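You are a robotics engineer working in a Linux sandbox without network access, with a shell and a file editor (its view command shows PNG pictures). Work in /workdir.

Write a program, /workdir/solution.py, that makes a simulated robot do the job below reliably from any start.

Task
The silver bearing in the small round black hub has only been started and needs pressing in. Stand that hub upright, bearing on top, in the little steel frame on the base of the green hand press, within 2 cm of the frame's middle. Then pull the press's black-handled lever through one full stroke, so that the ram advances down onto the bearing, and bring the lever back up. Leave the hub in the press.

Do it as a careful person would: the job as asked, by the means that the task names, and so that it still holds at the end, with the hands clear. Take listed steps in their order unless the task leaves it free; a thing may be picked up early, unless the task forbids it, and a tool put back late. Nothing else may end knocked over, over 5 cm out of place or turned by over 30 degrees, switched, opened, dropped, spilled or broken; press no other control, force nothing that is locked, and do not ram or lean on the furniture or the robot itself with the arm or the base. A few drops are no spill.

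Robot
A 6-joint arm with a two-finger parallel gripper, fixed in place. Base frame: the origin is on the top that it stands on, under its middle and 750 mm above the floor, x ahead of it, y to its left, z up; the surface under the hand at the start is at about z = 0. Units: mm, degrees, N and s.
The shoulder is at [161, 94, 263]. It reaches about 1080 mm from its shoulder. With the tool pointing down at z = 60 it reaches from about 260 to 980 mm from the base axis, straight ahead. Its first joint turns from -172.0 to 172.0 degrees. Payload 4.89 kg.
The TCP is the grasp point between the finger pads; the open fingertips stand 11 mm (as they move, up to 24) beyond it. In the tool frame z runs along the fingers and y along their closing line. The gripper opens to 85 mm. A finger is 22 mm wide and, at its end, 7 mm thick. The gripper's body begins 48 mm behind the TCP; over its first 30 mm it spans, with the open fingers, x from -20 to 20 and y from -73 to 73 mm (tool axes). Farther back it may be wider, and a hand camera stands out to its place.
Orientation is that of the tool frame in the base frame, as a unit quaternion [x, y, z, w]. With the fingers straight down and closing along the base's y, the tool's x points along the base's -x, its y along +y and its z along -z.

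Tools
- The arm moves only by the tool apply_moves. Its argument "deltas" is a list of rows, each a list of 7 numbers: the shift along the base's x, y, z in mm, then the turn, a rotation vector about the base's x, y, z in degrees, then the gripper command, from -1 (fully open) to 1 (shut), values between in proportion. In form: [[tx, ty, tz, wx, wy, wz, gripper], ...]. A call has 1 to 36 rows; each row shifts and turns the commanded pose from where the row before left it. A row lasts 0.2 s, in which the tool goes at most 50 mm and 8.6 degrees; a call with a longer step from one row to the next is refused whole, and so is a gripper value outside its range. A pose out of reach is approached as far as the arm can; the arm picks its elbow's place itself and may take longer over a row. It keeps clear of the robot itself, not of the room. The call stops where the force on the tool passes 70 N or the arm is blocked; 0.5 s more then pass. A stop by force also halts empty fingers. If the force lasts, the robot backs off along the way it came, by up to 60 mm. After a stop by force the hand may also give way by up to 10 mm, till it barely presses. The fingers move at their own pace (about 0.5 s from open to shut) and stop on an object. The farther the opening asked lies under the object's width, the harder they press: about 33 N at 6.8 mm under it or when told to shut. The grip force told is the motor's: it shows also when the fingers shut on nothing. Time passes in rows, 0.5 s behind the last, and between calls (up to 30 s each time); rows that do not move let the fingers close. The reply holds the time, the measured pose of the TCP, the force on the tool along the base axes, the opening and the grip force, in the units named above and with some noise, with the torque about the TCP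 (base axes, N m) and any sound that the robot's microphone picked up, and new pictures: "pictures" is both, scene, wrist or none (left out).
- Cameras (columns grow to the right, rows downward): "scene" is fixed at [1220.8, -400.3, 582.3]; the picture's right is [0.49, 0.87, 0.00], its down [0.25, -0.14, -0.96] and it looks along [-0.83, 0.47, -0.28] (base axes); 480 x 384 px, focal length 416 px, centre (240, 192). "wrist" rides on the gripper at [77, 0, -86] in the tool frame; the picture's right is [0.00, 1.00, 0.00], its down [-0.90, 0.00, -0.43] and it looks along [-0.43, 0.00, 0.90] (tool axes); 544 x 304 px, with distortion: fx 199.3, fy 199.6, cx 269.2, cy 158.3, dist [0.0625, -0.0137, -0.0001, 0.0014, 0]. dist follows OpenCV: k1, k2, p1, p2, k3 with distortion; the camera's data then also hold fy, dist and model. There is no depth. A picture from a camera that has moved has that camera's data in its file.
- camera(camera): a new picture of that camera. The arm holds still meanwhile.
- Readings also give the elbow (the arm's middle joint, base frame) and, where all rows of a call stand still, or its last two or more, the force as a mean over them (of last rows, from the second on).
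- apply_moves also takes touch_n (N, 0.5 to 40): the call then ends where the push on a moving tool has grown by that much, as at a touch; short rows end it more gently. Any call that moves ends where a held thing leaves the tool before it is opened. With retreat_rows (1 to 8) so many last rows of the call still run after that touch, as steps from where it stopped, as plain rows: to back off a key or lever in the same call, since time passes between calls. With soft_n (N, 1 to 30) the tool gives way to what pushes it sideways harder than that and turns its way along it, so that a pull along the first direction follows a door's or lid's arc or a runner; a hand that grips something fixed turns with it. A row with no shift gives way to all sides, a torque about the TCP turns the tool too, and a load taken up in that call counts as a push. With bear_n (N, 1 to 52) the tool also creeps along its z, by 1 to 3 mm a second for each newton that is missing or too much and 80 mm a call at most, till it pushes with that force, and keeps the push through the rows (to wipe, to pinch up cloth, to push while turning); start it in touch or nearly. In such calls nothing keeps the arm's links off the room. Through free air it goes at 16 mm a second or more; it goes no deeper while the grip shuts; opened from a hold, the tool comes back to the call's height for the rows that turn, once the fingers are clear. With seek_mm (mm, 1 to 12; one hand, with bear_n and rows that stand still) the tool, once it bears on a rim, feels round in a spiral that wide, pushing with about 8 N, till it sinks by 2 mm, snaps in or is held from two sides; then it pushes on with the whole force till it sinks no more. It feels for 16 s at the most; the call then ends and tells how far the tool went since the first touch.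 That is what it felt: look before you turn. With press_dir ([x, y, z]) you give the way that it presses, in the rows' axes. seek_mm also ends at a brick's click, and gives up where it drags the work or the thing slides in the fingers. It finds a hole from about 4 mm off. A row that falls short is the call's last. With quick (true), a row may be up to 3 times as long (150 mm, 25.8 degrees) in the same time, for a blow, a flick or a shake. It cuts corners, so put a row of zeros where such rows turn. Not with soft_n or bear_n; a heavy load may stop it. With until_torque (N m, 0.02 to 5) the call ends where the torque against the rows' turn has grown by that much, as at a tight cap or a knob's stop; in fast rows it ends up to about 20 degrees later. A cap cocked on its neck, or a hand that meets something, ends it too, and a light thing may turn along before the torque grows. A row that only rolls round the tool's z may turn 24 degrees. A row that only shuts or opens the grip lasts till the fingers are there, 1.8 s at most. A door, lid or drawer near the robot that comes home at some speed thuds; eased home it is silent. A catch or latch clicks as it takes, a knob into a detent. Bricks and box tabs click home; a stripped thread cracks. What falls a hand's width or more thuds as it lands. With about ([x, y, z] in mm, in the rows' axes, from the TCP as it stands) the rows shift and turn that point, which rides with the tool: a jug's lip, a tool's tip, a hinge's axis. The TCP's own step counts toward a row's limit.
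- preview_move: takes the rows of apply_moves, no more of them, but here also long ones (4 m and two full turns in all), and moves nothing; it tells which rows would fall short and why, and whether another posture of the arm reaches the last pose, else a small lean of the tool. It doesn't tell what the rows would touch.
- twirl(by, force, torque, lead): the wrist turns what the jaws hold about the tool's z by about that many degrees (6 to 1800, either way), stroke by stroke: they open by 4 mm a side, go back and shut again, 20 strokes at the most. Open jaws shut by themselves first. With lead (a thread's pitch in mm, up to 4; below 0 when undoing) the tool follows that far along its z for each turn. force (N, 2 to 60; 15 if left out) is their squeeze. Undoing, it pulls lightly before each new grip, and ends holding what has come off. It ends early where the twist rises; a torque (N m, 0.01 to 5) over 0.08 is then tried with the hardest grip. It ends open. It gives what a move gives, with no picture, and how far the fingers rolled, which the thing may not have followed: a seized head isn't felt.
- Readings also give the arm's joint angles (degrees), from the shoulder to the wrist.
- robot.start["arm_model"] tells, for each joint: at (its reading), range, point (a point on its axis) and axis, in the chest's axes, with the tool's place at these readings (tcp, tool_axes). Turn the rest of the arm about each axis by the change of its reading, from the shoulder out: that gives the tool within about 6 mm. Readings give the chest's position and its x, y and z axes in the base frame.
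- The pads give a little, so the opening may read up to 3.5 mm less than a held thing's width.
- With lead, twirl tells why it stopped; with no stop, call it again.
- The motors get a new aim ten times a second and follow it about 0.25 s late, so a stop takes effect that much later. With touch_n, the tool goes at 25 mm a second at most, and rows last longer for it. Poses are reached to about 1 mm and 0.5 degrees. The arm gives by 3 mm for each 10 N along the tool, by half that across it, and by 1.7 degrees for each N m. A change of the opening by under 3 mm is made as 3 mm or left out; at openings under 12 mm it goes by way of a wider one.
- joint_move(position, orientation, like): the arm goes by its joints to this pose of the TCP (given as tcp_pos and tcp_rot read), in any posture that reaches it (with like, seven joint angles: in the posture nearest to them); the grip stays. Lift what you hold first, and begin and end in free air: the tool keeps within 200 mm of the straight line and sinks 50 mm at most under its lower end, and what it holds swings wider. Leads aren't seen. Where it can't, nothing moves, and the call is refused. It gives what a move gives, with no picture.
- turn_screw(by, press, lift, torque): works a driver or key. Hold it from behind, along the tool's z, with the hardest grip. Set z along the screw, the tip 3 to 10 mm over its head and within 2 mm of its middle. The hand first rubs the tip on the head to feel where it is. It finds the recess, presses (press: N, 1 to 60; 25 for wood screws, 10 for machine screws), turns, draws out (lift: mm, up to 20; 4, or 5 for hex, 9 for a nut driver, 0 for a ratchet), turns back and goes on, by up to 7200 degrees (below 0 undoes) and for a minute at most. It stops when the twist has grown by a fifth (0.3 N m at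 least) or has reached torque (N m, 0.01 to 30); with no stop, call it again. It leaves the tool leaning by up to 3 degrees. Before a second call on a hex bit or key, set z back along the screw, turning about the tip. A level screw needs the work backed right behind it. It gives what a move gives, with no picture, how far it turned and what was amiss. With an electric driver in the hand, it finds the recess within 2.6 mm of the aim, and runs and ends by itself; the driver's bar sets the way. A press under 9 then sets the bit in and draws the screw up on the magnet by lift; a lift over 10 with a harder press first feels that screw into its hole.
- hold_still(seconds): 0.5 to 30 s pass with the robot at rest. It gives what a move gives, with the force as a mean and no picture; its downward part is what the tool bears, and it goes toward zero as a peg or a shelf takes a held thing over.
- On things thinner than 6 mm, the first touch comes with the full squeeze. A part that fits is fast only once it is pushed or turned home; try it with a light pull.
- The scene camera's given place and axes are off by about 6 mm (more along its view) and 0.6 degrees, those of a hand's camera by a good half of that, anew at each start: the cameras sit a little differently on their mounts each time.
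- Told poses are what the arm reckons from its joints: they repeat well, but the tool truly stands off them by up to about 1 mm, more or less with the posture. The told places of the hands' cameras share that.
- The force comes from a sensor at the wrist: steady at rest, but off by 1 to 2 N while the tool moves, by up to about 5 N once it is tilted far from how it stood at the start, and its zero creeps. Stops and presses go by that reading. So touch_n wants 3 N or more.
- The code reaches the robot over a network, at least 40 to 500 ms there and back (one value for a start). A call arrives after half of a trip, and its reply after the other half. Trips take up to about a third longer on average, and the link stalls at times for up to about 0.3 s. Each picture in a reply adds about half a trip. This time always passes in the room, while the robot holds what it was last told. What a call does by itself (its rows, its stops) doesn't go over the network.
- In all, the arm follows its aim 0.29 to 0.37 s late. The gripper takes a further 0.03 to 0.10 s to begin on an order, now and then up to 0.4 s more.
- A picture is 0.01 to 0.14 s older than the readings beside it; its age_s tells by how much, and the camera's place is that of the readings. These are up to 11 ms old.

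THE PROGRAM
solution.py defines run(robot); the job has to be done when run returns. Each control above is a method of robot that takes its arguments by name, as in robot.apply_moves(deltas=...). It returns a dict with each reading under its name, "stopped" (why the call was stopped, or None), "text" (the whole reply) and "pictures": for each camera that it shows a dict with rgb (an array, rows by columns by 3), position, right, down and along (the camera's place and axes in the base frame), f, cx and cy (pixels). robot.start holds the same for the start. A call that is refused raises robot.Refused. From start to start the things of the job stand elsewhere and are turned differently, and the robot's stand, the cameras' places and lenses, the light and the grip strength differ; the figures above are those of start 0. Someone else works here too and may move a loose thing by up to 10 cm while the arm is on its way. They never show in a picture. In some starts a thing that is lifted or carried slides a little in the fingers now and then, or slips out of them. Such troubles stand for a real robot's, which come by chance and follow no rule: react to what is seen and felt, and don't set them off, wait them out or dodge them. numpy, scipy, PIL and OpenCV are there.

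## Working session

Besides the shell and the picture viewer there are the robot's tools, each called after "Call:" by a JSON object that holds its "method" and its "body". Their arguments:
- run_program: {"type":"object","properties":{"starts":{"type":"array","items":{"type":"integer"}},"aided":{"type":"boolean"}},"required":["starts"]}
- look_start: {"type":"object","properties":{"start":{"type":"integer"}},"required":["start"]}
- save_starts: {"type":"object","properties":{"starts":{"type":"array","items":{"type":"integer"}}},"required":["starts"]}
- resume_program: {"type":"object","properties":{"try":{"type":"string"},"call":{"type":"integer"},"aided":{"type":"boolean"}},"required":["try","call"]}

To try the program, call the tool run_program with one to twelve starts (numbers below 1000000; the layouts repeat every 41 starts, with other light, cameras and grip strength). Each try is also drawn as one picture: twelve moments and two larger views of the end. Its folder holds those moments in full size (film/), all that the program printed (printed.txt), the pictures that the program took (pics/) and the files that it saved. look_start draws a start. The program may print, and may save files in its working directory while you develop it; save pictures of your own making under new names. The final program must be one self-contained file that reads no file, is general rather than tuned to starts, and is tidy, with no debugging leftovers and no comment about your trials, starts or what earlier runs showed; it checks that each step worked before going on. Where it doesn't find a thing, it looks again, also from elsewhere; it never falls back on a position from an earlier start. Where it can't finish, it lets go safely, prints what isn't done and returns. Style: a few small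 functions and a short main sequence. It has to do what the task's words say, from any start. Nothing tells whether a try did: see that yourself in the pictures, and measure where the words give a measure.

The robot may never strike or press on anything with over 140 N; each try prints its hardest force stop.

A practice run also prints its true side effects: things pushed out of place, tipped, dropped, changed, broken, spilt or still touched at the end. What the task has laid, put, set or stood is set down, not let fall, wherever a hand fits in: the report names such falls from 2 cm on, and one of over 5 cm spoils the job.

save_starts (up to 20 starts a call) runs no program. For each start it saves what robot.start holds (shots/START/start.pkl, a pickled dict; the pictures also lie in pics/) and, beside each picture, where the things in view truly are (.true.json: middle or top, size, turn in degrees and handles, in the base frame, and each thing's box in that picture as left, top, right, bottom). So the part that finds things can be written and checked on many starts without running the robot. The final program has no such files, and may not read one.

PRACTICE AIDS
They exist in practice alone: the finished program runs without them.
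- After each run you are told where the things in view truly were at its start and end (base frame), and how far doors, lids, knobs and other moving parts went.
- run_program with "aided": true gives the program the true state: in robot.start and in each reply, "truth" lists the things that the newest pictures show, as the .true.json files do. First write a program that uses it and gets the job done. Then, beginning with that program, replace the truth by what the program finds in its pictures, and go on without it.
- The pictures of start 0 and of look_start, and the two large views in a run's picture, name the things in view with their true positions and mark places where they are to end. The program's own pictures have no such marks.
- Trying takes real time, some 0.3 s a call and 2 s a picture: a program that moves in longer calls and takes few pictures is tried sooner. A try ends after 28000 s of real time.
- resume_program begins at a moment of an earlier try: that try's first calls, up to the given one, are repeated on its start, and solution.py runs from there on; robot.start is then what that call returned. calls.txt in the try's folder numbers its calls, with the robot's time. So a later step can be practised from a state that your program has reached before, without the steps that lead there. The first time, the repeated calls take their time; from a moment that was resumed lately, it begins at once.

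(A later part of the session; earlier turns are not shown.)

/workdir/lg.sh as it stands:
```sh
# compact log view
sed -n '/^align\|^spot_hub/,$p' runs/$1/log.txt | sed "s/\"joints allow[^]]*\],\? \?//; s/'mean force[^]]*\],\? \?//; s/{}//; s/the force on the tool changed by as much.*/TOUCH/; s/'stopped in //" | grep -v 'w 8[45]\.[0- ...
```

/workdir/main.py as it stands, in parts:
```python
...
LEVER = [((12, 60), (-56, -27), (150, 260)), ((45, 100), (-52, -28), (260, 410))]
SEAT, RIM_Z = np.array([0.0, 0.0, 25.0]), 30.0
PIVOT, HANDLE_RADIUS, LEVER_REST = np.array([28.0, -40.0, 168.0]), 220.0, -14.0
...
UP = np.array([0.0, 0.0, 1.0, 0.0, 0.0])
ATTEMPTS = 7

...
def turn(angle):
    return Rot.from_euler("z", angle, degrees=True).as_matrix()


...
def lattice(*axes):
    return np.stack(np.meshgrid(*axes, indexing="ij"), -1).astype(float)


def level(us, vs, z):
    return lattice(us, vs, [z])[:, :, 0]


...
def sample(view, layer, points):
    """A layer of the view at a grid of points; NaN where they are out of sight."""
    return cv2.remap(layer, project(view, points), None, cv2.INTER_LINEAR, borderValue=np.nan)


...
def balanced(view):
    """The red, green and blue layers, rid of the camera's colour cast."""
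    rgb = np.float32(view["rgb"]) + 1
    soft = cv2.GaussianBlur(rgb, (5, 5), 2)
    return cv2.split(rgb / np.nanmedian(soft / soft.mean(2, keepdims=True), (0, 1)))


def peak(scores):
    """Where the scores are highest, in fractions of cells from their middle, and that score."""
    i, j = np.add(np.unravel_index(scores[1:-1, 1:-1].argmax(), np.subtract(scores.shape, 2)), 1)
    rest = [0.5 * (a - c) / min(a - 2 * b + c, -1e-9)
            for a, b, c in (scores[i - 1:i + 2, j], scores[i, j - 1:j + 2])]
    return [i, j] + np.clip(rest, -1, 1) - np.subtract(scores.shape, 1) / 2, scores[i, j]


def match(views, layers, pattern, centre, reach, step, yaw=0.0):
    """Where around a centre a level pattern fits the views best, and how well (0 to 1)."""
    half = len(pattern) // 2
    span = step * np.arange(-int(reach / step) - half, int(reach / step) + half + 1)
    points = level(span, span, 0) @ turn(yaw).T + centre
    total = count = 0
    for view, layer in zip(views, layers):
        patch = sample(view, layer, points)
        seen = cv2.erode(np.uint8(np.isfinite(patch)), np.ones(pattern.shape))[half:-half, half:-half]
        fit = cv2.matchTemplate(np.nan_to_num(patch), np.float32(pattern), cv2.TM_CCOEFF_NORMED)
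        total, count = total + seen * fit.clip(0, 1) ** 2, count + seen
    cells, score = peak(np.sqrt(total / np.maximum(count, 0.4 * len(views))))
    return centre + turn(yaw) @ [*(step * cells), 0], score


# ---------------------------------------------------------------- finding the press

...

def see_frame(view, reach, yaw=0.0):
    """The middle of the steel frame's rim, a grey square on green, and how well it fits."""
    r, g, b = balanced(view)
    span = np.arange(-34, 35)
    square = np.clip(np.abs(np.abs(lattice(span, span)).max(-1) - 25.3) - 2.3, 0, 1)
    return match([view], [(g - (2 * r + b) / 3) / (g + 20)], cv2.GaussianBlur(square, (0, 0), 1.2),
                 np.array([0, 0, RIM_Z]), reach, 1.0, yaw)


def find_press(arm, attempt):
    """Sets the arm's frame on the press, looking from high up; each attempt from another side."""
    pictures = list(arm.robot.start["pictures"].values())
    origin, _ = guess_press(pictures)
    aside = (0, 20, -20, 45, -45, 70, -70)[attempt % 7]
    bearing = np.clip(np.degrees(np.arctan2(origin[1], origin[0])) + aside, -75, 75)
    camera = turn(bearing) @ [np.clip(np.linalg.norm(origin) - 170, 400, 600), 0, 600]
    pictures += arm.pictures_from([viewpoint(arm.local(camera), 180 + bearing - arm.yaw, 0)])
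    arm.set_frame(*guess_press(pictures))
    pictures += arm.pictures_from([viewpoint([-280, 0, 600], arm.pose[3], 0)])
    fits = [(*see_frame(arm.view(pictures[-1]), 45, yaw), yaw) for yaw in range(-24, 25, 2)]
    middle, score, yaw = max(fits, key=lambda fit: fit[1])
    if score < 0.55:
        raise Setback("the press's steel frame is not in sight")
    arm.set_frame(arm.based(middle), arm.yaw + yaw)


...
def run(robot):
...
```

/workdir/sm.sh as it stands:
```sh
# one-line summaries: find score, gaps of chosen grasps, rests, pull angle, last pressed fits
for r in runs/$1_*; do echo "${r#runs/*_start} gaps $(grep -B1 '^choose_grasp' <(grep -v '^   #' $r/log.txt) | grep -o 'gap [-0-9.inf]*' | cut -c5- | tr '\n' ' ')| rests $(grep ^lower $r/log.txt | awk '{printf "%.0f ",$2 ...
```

Call:
{"method": "run_program", "body": {"starts": [2054,2060,2052,2883,2891], "aided": true}}

```text
start 2054: the program ran to its end; ended at 290 s after 246 calls; force stops 0; side effects: none; picture: runs/023_start2054/film.png
truly, at the start (base frame, mm): red-dot spindle hub middle [488.0, 21.0, 11.0], turned -45.0 degrees; press anvil top [615.0, 92.0, 25.0], turned -45.0 degrees; press lever middle [691.0, 111.0, 326.0], turned to -0.0 degrees (shut 0.0, open 110.0); press ram middle [615.0, 92.0, 165.0], slid to 0.0 (shut 0.0, open 50.0)
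truly, at the end (base frame, mm): red-dot spindle hub middle [614.0, 90.0, 36.0], turned -60.0 degrees; press anvil top [615.0, 92.0, 25.0], turned -45.0 degrees; press lever middle [691.0, 111.0, 326.0], turned to -0.0 degrees (shut 0.0, open 110.0); press ram middle [615.0, 92.0, 165.0], slid to 0.0 (shut 0.0, open 50.0); lid middle [686.0, 0.0, 41.0], turned -45.0 degrees; white spacer middle [591.0, -28.0, 18.0], turned -45.0 degrees; alcohol pad middle [619.0, -229.0, 7.0], turned -45.0 degrees; board brush middle [552.0, -255.0, 17.0], turned -45.0 degrees; parts tub middle [686.0, 0.0, 21.0], turned -45.0 degrees; white spacer middle [580.0, 13.0, 18.0], turned -45.0 degrees; white spacer middle [542.0, 34.0, 18.0], turned -45.0 degrees; red-dot hub bearing middle [614.0, 90.0, 43.0], slid to 6.6 (shut 0.0, open 7.0); white spacer middle [540.0, 65.0, 18.0], turned -45.0 degrees; white spacer middle [496.0, 74.0, 18.0], turned -45.0 degrees; curing box drawer middle [890.0, -129.0, 34.0], slid to 0.0 (shut 0.0, open 170.0); white spacer middle [487.0, 103.0, 18.0], turned -45.0 degrees
truly, parts that move: press lever turns from 0 (shut) to 110 (open) degrees: -0 at the start, -0 to 99.8 on the way, -0 at the end; press ram slides from 0 (shut) to 50 (open) mm: 0 at the start, 0 to 43.5 on the way, 0 at the end; red-dot hub bearing slides from 0 (shut) to 7 (open) mm: 0 at the start, 0 to 6.6 on the way, 6.6 at the end; curing box drawer slides from 0 (shut) to 170 (open) mm: 0 at the start, 0 to 0 on the way, 0 at the end; colour dial turns from 0 (shut) to 200 (open) degrees: 0 at the start, 0 to 0 on the way, 0 at the end
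test: opens at u -28
Setback: test drop.
Done: the hub stands in the press, its bearing is pressed in and the lever is up.

start 2060: the program ran to its end; ended at 315 s after 237 calls; force stops 0; side effects: none; picture: runs/023_start2060/film.png
truly, at the start (base frame, mm): red-dot spindle hub middle [311.0, -310.0, 11.0], turned -172.0 degrees; press anvil top [500.0, -370.0, 25.0], turned -90.0 degrees; press lever middle [567.0, -410.0, 326.0], turned to -0.0 degrees (shut 0.0, open 110.0)
truly, at the end (base frame, mm): red-dot spindle hub middle [499.0, -372.0, 36.0], turned 151.0 degrees; press anvil top [500.0, -370.0, 25.0], turned -90.0 degrees; press lever middle [567.0, -410.0, 326.0], turned to -0.0 degrees (shut 0.0, open 110.0); press ram middle [500.0, -370.0, 165.0], slid to 0.0 (shut 0.0, open 50.0); lid middle [486.0, -485.0, 41.0], turned -90.0 degrees; white spacer middle [399.0, -438.0, 18.0], turned -90.0 degrees; alcohol pad middle [276.0, -600.0, 7.0], turned -90.0 degrees; board brush middle [210.0, -570.0, 17.0], turned -90.0 degrees; parts tub middle [486.0, -485.0, 21.0], turned -90.0 degrees; white spacer middle [420.0, -401.0, 18.0], turned -90.0 degrees; white spacer middle [408.0, -359.0, 18.0], turned -90.0 degrees; red-dot hub bearing middle [499.0, -372.0, 43.0], slid to 6.6 (shut 0.0, open 7.0); white spacer middle [429.0, -336.0, 18.0], turned -90.0 degrees; white spacer middle [404.0, -298.0, 18.0], turned -90.0 degrees; curing box drawer middle [538.0, -720.0, 34.0], slid to 0.0 (shut 0.0, open 170.0); white spacer middle [418.0, -272.0, 18.0], turned -90.0 degrees
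truly, parts that move: press lever turns from 0 (shut) to 110 (open) degrees: -0 at the start, -0 to 99.8 on the way, -0 at the end; press ram slides from 0 (shut) to 50 (open) mm: 0 at the start, 0 to 43.5 on the way, 0 at the end; curing box drawer slides from 0 (shut) to 170 (open) mm: 0 at the start, 0 to 0 on the way, 0 at the end; curing box start button slides from 0 (shut) to 4 (open) mm: -0 at the start, -0 to -0 on the way, -0 at the end; red-dot hub bearing slides from 0 (shut) to 7 (open) mm: 0 at the start, 0 to 6.6 on the way, 6.6 at the end; colour dial turns from 0 (shut) to 200 (open) degrees: 0 at the start, 0 to 0 on the way, 0 at the end
test: opens at u -20
Setback: test drop.
Done: the hub stands in the press, its bearing is pressed in and the lever is up.

start 2052: the program ran to its end; ended at 265 s after 222 calls; force stops 0; side effects: none; picture: runs/023_start2052/film.png
truly, at the start (base frame, mm): red-dot spindle hub middle [491.0, 24.0, 11.0], turned -45.0 degrees; press anvil top [615.0, 92.0, 25.0], turned -45.0 degrees; press lever middle [691.0, 112.0, 326.0], turned to -0.0 degrees (shut 0.0, open 110.0)
truly, at the end (base frame, mm): red-dot spindle hub middle [613.0, 91.0, 36.0], turned -89.0 degrees; press anvil top [615.0, 92.0, 25.0], turned -45.0 degrees; press lever middle [691.0, 112.0, 326.0], turned to -0.0 degrees (shut 0.0, open 110.0); press ram middle [615.0, 92.0, 165.0], slid to 0.0 (shut 0.0, open 50.0); lid middle [689.0, 3.0, 41.0], turned -45.0 degrees; white spacer middle [594.0, -25.0, 18.0], turned -45.0 degrees; alcohol pad middle [620.0, -229.0, 7.0], turned -45.0 degrees; board brush middle [552.0, -254.0, 17.0], turned -45.0 degrees; parts tub middle [689.0, 3.0, 21.0], turned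 -45.0 degrees; white spacer middle [583.0, 16.0, 18.0], turned -45.0 degrees; white spacer middle [544.0, 37.0, 18.0], turned -45.0 degrees; red-dot hub bearing middle [613.0, 91.0, 43.0], slid to 6.6 (shut 0.0, open 7.0); white spacer middle [543.0, 68.0, 18.0], turned -45.0 degrees; white spacer middle [498.0, 77.0, 18.0], turned -45.0 degrees; curing box drawer middle [890.0, -128.0, 34.0], slid to 0.0 (shut 0.0, open 170.0); white spacer middle [490.0, 106.0, 18.0], turned -45.0 degrees
truly, parts that move: press lever turns from 0 (shut) to 110 (open) degrees: -0 at the start, -0 to 99.8 on the way, -0 at the end; press ram slides from 0 (shut) to 50 (open) mm: 0 at the start, 0 to 43.5 on the way, 0 at the end; curing box drawer slides from 0 (shut) to 170 (open) mm: 0 at the start, 0 to 0 on the way, 0 at the end; curing box start button slides from 0 (shut) to 4 (open) mm: -0 at the start, -0 to -0 on the way, -0 at the end; red-dot hub bearing slides from 0 (shut) to 7 (open) mm: 0 at the start, 0 to 6.6 on the way, 6.6 at the end; colour dial turns from 0 (shut) to 200 (open) degrees: 0 at the start, 0 to 0 on the way, 0 at the end
test: opens at u -10
Setback: test drop.
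Done: the hub stands in the press, its bearing is pressed in and the lever is up.

start 2883: the program ran to its end; ended at 322 s after 270 calls; force stops 0; side effects: none; picture: runs/023_start2883/film.png
truly, at the start (base frame, mm): red-dot spindle hub middle [317.0, -358.0, 11.0], turned 7.0 degrees; press anvil top [500.0, -370.0, 25.0], turned -90.0 degrees; press lever middle [567.0, -410.0, 326.0], turned to -0.0 degrees (shut 0.0, open 110.0)
truly, at the end (base frame, mm): red-dot spindle hub middle [501.0, -370.0, 36.0], turned -75.0 degrees; press anvil top [500.0, -370.0, 25.0], turned -90.0 degrees; press lever middle [567.0, -410.0, 326.0], turned to -0.0 degrees (shut 0.0, open 110.0); lid middle [437.0, -485.0, 41.0], turned -90.0 degrees; press ram middle [500.0, -370.0, 165.0], slid to 0.0 (shut 0.0, open 50.0); white spacer middle [350.0, -438.0, 18.0], turned -90.0 degrees; parts tub middle [437.0, -485.0, 21.0], turned -90.0 degrees; alcohol pad middle [276.0, -600.0, 7.0], turned -90.0 degrees; white spacer middle [371.0, -401.0, 18.0], turned -90.0 degrees; board brush middle [210.0, -570.0, 17.0], turned -90.0 degrees; white spacer middle [359.0, -359.0, 18.0], turned -90.0 degrees; red-dot hub bearing middle [501.0, -370.0, 43.0], slid to 6.6 (shut 0.0, open 7.0); white spacer middle [380.0, -336.0, 18.0], turned -90.0 degrees; white spacer middle [355.0, -298.0, 18.0], turned -90.0 degrees; curing box drawer middle [538.0, -720.0, 34.0], slid to 0.0 (shut 0.0, open 170.0); white spacer middle [369.0, -272.0, 18.0], turned -90.0 degrees
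truly, parts that move: press lever turns from 0 (shut) to 110 (open) degrees: -0 at the start, -0 to 99.8 on the way, -0 at the end; press ram slides from 0 (shut) to 50 (open) mm: 0 at the start, 0 to 43.5 on the way, 0 at the end; red-dot hub bearing slides from 0 (shut) to 7 (open) mm: 0 at the start, 0 to 6.6 on the way, 6.6 at the end; curing box drawer slides from 0 (shut) to 170 (open) mm: 0 at the start, 0 to 0 on the way, 0 at the end; curing box start button slides from 0 (shut) to 4 (open) mm: -0 at the start, -0 to -0 on the way, -0 at the end; colour dial turns from 0 (shut) to 200 (open) degrees: 0 at the start, 0 to 0 on the way, 0 at the end
test: opens at u -25
Setback: test drop.
Done: the hub stands in the press, its bearing is pressed in and the lever is up.

start 2891: the program ran to its end; ended at 457 s after 463 calls; force stops 0; side effects: hub tipped; picture: runs/023_start2891/film.png
truly, at the start (base frame, mm): red-dot spindle hub middle [317.0, -330.0, 11.0], turned -90.0 degrees; press anvil top [500.0, -370.0, 25.0], turned -90.0 degrees; press lever middle [567.0, -410.0, 326.0], turned to -0.0 degrees (shut 0.0, open 110.0)
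truly, at the end (base frame, mm): red-dot spindle hub middle [512.0, -371.0, 45.0], turned -67.0 degrees; press anvil top [500.0, -370.0, 25.0], turned -90.0 degrees; press lever middle [567.0, -410.0, 326.0], turned to -0.0 degrees (shut 0.0, open 110.0); press ram middle [500.0, -370.0, 165.0], slid to 0.0 (shut 0.0, open 50.0); white spacer middle [364.0, -359.0, 18.0], turned -90.0 degrees; white spacer middle [385.0, -336.0, 18.0], turned -90.0 degrees; white spacer middle [376.0, -401.0, 18.0], turned -90.0 degrees; white spacer middle [360.0, -298.0, 18.0], turned -90.0 degrees; white spacer middle [374.0, -272.0, 18.0], turned -90.0 degrees; white spacer middle [355.0, -438.0, 18.0], turned -90.0 degrees; lid middle [442.0, -485.0, 41.0], turned -90.0 degrees; parts tub middle [442.0, -485.0, 21.0], turned -90.0 degrees; lamp head middle [315.0, -165.0, 28.0], turned -87.0 degrees; colour dial middle [455.0, -140.0, 64.0], turned to 0.0 degrees (shut 0.0, open 200.0); lamp head middle [225.0, -155.0, 28.0], turned -84.0 degrees; lamp head middle [310.0, -90.0, 28.0], turned -101.0 degrees
truly, parts that move: press lever turns from 0 (shut) to 110 (open) degrees: -0 at the start, -0 to -0 on the way, -0 at the end; press ram slides from 0 (shut) to 50 (open) mm: 0 at the start, 0 to 0 on the way, 0 at the end; curing box drawer slides from 0 (shut) to 170 (open) mm: 0 at the start, 0 to 0 on the way, 0 at the end; red-dot hub bearing slides from 0 (shut) to 7 (open) mm: 0 at the start, 0 to 0 on the way, 0 at the end; curing box start button slides from 0 (shut) to 4 (open) mm: -0 at the start, -0 to -0 on the way, -0 at the end; colour dial turns from 0 (shut) to 200 (open) degrees: 0 at the start, 0 to 0 on the way, 0 at the end
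Setback: the hub is not where it was seen.
test: opens at u -14
Setback: test drop.
Setback: no upright hub is in sight.
Setback: no upright hub is in sight.
Setback: no upright hub is in sight.
Setback: no upright hub is in sight.
Setback: no upright hub is in sight.
Not done: standing the hub in its frame, the lever's stroke, the check that the bearing is in.
```

```bash
cd /workdir; bash sm.sh 023; for s in 2052 2054 2060 2883; do bash lg.sh 023_start$s all 200 | grep "^fit_hub 2" | sed 's/near \[[^]]*\] //; s/worth.*#/#/' | cut -c11-90 | tr '\n' ';'; grep "^spot_hub" runs/023_start$s/log.txt | tail -1; done; bash lg.sh 023_start2052 all 200 | grep -B22 "^pull" | grep -o "F \[[^]]*\]" | tr '\n' ' '
```

```text
2052 gaps 7.5 9.2 8.5 9.2 | rests 4 9 4 4 4 9 11 4 | 101.2 0.81/0.63/0.56/0.67 0.80/0.61/0.56/0.67 0.62/0.61/0.89/0.76 
2054 gaps 9.0 9.2 14.8 9.2 7.7 9.2 | rests 5 5 5 5 8 5 5 5 4 4 3 | 101.2 0.54/0.91/0.54/0.62 0.63/0.95/0.54/0.66 0.86/0.62/0.58/0.66 0.67/0.64/0.95/0.79 
2060 gaps 6.7 17.3 9.2 7.7 9.2 | rests 0 4 8 4 6 4 9 10 3 | 101.8 0.64/0.78/0.56/0.65 0.83/0.64/0.57/0.70 0.67/0.66/0.95/0.77 
2883 gaps 7.1 8.4 9.2 14.8 9.2 11.7 9.2 | rests 0 8 8 8 8 12 10 13 12 5 5 11 5 11 12 11 5 | 101.2 0.59/0.72/0.46/0.59 0.54/0.72/0.55/0.64 0.80/0.62/0.56/0.64 0.66/0.63/0.91/0.78 
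2891 gaps 10.8 5.0 13.0 9.2 | rests 0 |  
-> [0.8,0.8,25] # 143 T tilt 0)] | [0.9,0.6,25];-> [-2,0.2,25] # 177 T tilt 0)] | [-2,0.6,25];-> [-1.5,0.5,25] # 221 T tilt 0)] | [-2,0.6,25];spot_hub [0.0, 0.0, 25.0] 0.71 (0.6s)
-> [-38.8,0.2,29.1] # 143 T tilt 16)] | [-37,0.9,30];-> [1.5,-0.2,29.1] # 177 T tilt 11)] | [2.6,1,28];-> [-1,-0.2,25] # 201 T tilt 0)] | [-2.4,0.3,25];-> [-0.8,-0.2,25] # 245 T tilt 0)] | [-2.4,0.3,25];spot_hub [-40.5, 1.5, 25.0] 0.65 (0.7s)
-> [1.5,4.5,29.1] # 157 T tilt 12)] | [2.6,6.8,29];-> [0,-2.5,25] # 191 T tilt 0)] | [-0.4,-1.2,25];-> [0.2,-2.2,25] # 236 T tilt 0)] | [-0.4,-1.2,25];spot_hub [3.0, 3.0, 25.0] 0.61 (0.6s)
-> [-23.2,7,29.1] # 157 T tilt 2)] | [-25.6,4.8,32];-> [-2.5,-0.2,29.1] # 191 T tilt 11)] | [-3.6,-0.2,29];-> [1.8,0.5,25] # 225 T tilt 0)] | [1.4,0.9,25];-> [1.8,0.8,25] # 269 T tilt 0)] | [1.4,0.9,25];spot_hub [-24.0, 6.0, 25.0] 0.62 (0.7s)
F [-1,4.7,0.6] F [-2.1,6.4,0.8] F [-1.9,0.8,0.2] F [-1.7,3.1,0.1] F [-0,5.3,2.3] F [2.3,3.8,6.7] F [1.7,4.4,7.4] F [2.1,-0.6,6.1] F [0.9,0.5,6.3] F [1.1,2.3,6.8] F [-0.8,1.5,8] F [-0.6,2.5,8.5] F [1.1,0.8,6.9] F [1.1,-0.1,7.6] F [-1.6,5,8.6] F [-1.8,-0.5,8] F [0.4,-0.9,7.2] F [-1,0.3,8.2] F [-1.1,0.9,8.5] F [-1.3,-0.8,8.1] F [-0.6,1.8,12.8] F [-1.7,2.9,19.7] 
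```

```bash
cd /workdir; python3 - <<'E'
s=open('main.py').read()
a=s.index('def match('); b=s.index('# ---------------------------------------------------------------- finding the press')
s=s[:a]+s[b:]
a=s.index('def see_frame('); b=s.index('def find_press(')
s=s[:a]+'''def see_frame(view, reach, yaw=0.0, half=34):
    """The middle of the steel frame's rim, a grey square on green, and how well it fits (0 to 1)."""
    span, wider = np.arange(-half, half + 1), np.arange(-half - reach, half + reach + 1)
    square = np.float32(np.clip(np.abs(np.abs(lattice(span, span)).max(-1) - RIM_HALF) - 2.3, 0, 1))
    r, g, b = balanced(view)
    patch = sample(view, (g - (2 * r + b) / 3) / (g + 20), level(wider, wider, RIM_Z) @ turn(yaw).T)
    seen = cv2.erode(np.uint8(np.isfinite(patch)), np.ones(square.shape))[half:-half, half:-half]
    fits = cv2.matchTemplate(np.nan_to_num(patch), cv2.GaussianBlur(square, (0, 0), 1.2), cv2.TM_CCOEFF_NORMED)
    middle, score = peak(seen * fits.clip(0, 1))
    return turn(yaw) @ [*middle, RIM_Z], score


'''+s[b:]
s=s.replace("SEAT, RIM_Z = np.array([0.0, 0.0, 25.0]), 30.0","SEAT, RIM_Z, RIM_HALF = np.array([0.0, 0.0, 25.0]), 30.0, 25.3")
s=s.replace("ATTEMPTS = 7","ATTEMPTS = 9")
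open('main.py','w').write(s)
E
python3 - <<'E'
import main as M, main_v7 as O, data, numpy as np
arm,P=data.run('021_start2884')
print(max(np.abs(M.see_frame(p['view'],15,2)[0]-O.see_frame(p['view'],15,2)[0]).max() for p in P[:21]), max(abs(M.see_frame(p['view'],45,2)[1]-O.see_frame(p['view'],45,2)[1]) for p in P[:21]))
E
awk 'length>120{print FNR": "length}' main.py; python3 -m pyflakes main.py 2>&1 | head; wc -l main.py; sed -n '/^class Room/,/^def survey_poses/p;/^def in_press/,/^# -* the lever/p' main.py
```

```text
1.7672143947544683e-05 6.657954726430049e-07
533: 122
python3.13: No module named pyflakes
867 main.py
class Room:
    """The free space around the press: how far each place is from everything but the hub."""
    VOXEL = 2 * CELL

    def __init__(self, arm, views, hub):
        heights = height_map(views, [*tower(), hub + circles([(r, z) for r, *zs in STARTED for z in zs])])
        u, v, _ = np.moveaxis(level(MAP_U, MAP_V, 0), 2, 0)
        off_base = np.max([BASE[0][0] - u, u - BASE[0][1] - 20, np.abs(v) - BASE[1][1]], 0)
        on_press = (off_base < 2) | (off_base < 14) & (heights <= BASE[2][1])
        self.arm, self.heights = arm, heights * (np.hypot(u - hub[0], v - hub[1]) > 22)
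        self.bare = CELL * ndimage.distance_transform_edt(self.heights < 10)
        tops = ndimage.maximum_filter(np.where((self.heights > 8) & ~on_press, self.heights + 5, -99), 2)[::2, ::2]
        places = lattice(MAP_U[::2], MAP_V[::2], np.arange(-12, 460, self.VOXEL))
        solid = places[..., 2] <= np.maximum(tops, -12)[..., None]
        for box in BASE, COLUMN, HEAD, RAM, *LEVER:
            low, high = np.transpose(box)
            solid |= ((places >= low - 1) & (places <= high + 1)).all(-1)
        self.corner = places[0, 0, 0].copy()
        self.field = self.VOXEL * (ndimage.distance_transform_edt(~solid) - ndimage.distance_transform_edt(solid) + solid)

    def distance(self, points):
        cells = np.moveaxis((points - self.corner) / self.VOXEL, -1, 0)
        return ndimage.map_coordinates(self.field, cells, order=1, mode="nearest").min(-1)

    def clearance(self, poses):
        """For each pose: the room left round hand and wrist, and whether the joints reach it."""
        axes = attitude(poses).as_matrix().transpose(0, 2, 1)
        body = np.array([turn(a) @ [38, 0, z] for a in range(0, 360, 30) for z in range(-180, -89, 15)])
        wrist, reached = self.arm.wrist(poses)
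        gaps = [self.distance(points @ axes + poses[:, None, :3]) - margin
                for points, margin in ((fill(finger_boxes(AJAR), 11), 0), (fill(HAND, 16), 3), (body, 3))]
        return np.min([*gaps, self.distance(wrist) - 55], 0), reached

    def best(self, poses, enough, cost):
        """The pose in reach with enough clearance at the least cost, and its clearance. Poses like
        those that have failed count as tighter."""
        gaps, reached = self.clearance(poses)
        gaps, counted = gaps - 1000 * ~reached, 0
        for _ in range(15):
            for failed in self.arm.failed[counted:]:
                gaps -= 8 * (np.linalg.norm(poses - failed, axis=1) < 22)
            counted, index = len(self.arm.failed), np.argmax(np.minimum(gaps, enough) - cost)
            if gaps[index] < -12 or self.arm.reaches(poses[index] + 50 * UP, poses[index]):
                return poses[index], gaps[index]
            gaps -= 1000 * (np.linalg.norm(poses - poses[index], axis=1) < 22)
        return poses[index], -np.inf

    def bare_spots(self):
        spots = level(MAP_U, MAP_V, 0)[::7, ::7][self.bare[::7, ::7] > 28]
        return spots[(spots[:, 0] > -400) & (spots[:, 0] < -60) & (np.abs(spots[:, 1]) < 260)]

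    def exposure(self, a, b):
        """How far the hub travels between poses; what lies high or over other things counts for more."""
        poses = np.linspace(a, b, 40)
        u, v, z = np.moveaxis(poses - over_foot(poses), -1, 0)[:3]
        bare = ndimage.map_coordinates(self.bare, [(u - MAP_U[0]) / CELL, (v - MAP_V[0]) / CELL], order=1)
        return np.linalg.norm((b - a)[..., :3], axis=-1) * (np.clip(2.5 - bare / 12, 0, 1) + z / 300).mean(0)

    def tightness(self, way):
        poses = np.array(subdivide(way, 15))
        gaps, reached = self.clearance(poses)
        if self.arm.holds():
            flanges = (poses - over_foot(poses))[:, None, :3] + circles([STARTED[0][:2], (BORE, 0)])
            gaps = np.minimum(gaps - 4, self.distance(flanges))
        return np.sum(np.exp(-gaps / 4) + 5 * ~reached)

    def route(self, goal):
        """A low, free way for the hand to a goal. The hub is carried over bare bench as far as can be."""
        ways, weighed = ways_between(self.arm.pose, goal), set()
        a, b = ways[:, :-1], ways[:, 1:]
        costs = 0.03 * np.sum(self.exposure(a, b) if self.arm.holds() else np.linalg.norm(b - a, axis=2) / 5, 1)
        for _ in range(8):
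            while (index := costs.argmin()) not in weighed:
                costs[index] += self.tightness(ways[index])
                weighed.add(index)
            if self.arm.reaches(*b[index]):
                return b[index][(a != b)[index].any(1)]
            costs += 1e6 * (np.abs(ways - ways[index]).max((1, 2)) < 45)
        self.arm.failed.append(goal - 50 * UP)
        raise Setback("the arm finds no way there")


def survey_poses(attempt):
def in_press(place):
    return np.hypot(*place[:2]) < 60


def way_out(pose):
    """From a grasp up into free air; from under the press's head, low and backward."""
    if not in_press(pose):
        return [pose + UP * max(CARRY_Z - pose[2], 25)]
    return [shifted(pose, turn(pose[3]) @ [back, 0, CARRY_Z - pose[2]]) for back in (0, np.hypot(*pose[:2]) - 80)]


def choose_grasp(room, hub):
    """A leaning grasp if there is room for one, else a steep one."""
    poses = grasps([hub], np.arange(-30, 125, 5), [LEAN])
    pose, gap = room.best(poses, 0 if in_press(hub) else 16, 0.02 * np.abs(poses[:, 3]))
    if gap < 4 and not in_press(hub):
        poses = grasps([hub], np.arange(-60, 300, 5), [-20, -10, 0, 10, 20, 30])
        pose, gap = room.best(poses, 14, 0.015 * np.abs(poses[:, 3] - 45) + 0.05 * np.abs(poses[:, 4] - 10))
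    if gap < -12:
        raise Setback("there is no room for the fingers around the hub")
    return pose


def last_look(arm, hub):
    """The shift from where the hub was seen to midway to where it shows between the open fingers."""
    worth, now = fit_hub([arm.view(arm.picture())], hub, 10)
    if worth < SEEN or np.linalg.norm((now - hub)[:2]) > 6:
        arm.missed.append(hub)
        raise Setback("the hub is not where it was seen")
    return (now - hub)[:2] / 2


def pick(arm, hub):
    """Takes the hub by its boss and lifts it."""
    pose = choose_grasp(arm.room, hub)
    arm.width = WIDE if in_press(hub) else AJAR
    arm.move(*arm.room.route(way_out(pose)[-1]))
    pose = shifted(pose, [min(DEEPEST_U - hub[0], 0)] if in_press(hub) else last_look(arm, hub))
    arm.move(*way_out(pose)[::-1], pose, step=10, touch_n=8)
    arm.grip(SHUT)
    if abs(arm.reply["gripper_width"] - BOSS_WIDTH) > 4:
        raise Setback("the fingers did not close on the hub's boss")
    arm.move(*way_out(pose), step=20)


def lower(arm, pose):
    """Lowers the hub toward a pose until it rests; gives how far above the pose that was."""
    if not arm.feel(pose - 5 * UP, step=2, touch_n=4):
        raise Setback("the hub found nothing to stand on")
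    return arm.measured()[2] - pose[2]


def release(arm):
    arm.grip(AJAR)
    arm.move(*way_out(arm.pose), step=15)


def put_aside(arm):
    """Stands the hub on a bare spot where a leaning hand can take it; gives that spot."""
    poses = grasps(arm.room.bare_spots(), np.arange(-15, 125, 15), [LEAN])
    if not len(poses):
        raise Setback("there is no bare spot on the bench to change the grip")
    detour = sum(arm.room.exposure(end, poses + 50 * UP) for end in (arm.pose, np.array([-80, 0, CARRY_Z, 0, LEAN])))
    leaning, gap = arm.room.best(poses, 10, 0.025 * detour + 0.01 * np.abs(poses[:, 3]))
    if gap < 4:
        raise Setback("there is no room on the bench to change the grip")
    spot = (leaning - over_foot(leaning))[:3]
    poses = grasps([spot], np.arange(-60, 300, 5), [arm.pose[4]])
    pose, _ = arm.room.best(poses, 7, 0.05 * np.abs(poses[:, 3] - arm.pose[3]))
    arm.move(*arm.room.route(way_out(pose)[-1]), step=25)
    if lower(arm, pose) > 18:
        raise Setback("something stands on the spot for changing the grip")
    release(arm)
    return spot


def put_in_press(arm):
    """Stands the hub in the steel frame; if it rests too high, feels around for the lowest place."""
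    pose, rests = choose_grasp(arm.room, SEAT), {}

    def rest_at(aside):
        aim = shifted(pose, aside)
        arm.move(way_out(arm.pose)[0], way_out(aim)[0], step=5)
        return lower(arm, aim)

    arm.move(*arm.room.route(way_out(pose)[-1]), step=25)
    arm.move(way_out(pose)[0], step=10, touch_n=8)
    for aside in (0, 0), (3, 0), (-3, 0), (0, 3), (0, -3), (6, 0), (-6, 0):
        rests[aside] = rest_at(aside)
        if rests[aside] < 3.5:
            break
    else:
        rest_at(np.mean([aside for aside in rests if rests[aside] < min(rests.values()) + 2], 0))
    release(arm)
    return SEAT


def load_press(arm, attempt):
    """Finds the hub and moves it, changing the grip on the way if need be, until it shows seated."""
    hub = survey(arm, attempt)
    for moves in range(6):
        if in_press(hub):
            hub, seated, _ = inspect(arm, hub, attempt)
            if seated and moves:
                return
        pick(arm, hub)
        hub = put_in_press(arm) if arm.pose[4] > LEAN - 10 else put_aside(arm)
    raise Setback("the hub is not seated in the steel frame")


# ---------------------------------------------------------------- the lever
```

```bash
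cd /workdir; python3 - <<'E'
s=open('main.py').read()
s=s.replace('''        self.corner = places[0, 0, 0].copy()
        self.field = self.VOXEL * (ndimage.distance_transform_edt(~solid) - ndimage.distance_transform_edt(solid) + solid)
''','''        outside, inside = (ndimage.distance_transform_edt(cells) for cells in (~solid, solid))
        self.corner, self.field = places[0, 0, 0].copy(), self.VOXEL * (outside - inside + solid)
''')
open('main.py','w').write(s)
import ast,re
t=ast.parse(s)
names=[n.name for n in ast.walk(t) if isinstance(n,(ast.FunctionDef,ast.ClassDef))]+list(set(re.findall(r'\b[A-Z][A-Z_]+\b',s)))
print([n for n in names if len(re.findall(r'\b'+n+r'\b',s))<2])
E
cp main.py solution.py; cp main.py main_v8.py; grep -n "open(\|pickle\|truth\|import " solution.py
```

```text
['run', 'INTER_LINEAR', 'ZYZ', 'TM_CCOEFF_NORMED']
8:from contextlib import suppress
10:import cv2
11:import numpy as np
12:from scipy import ndimage, optimize
13:from scipy.spatial.transform import Rotation as Rot
```

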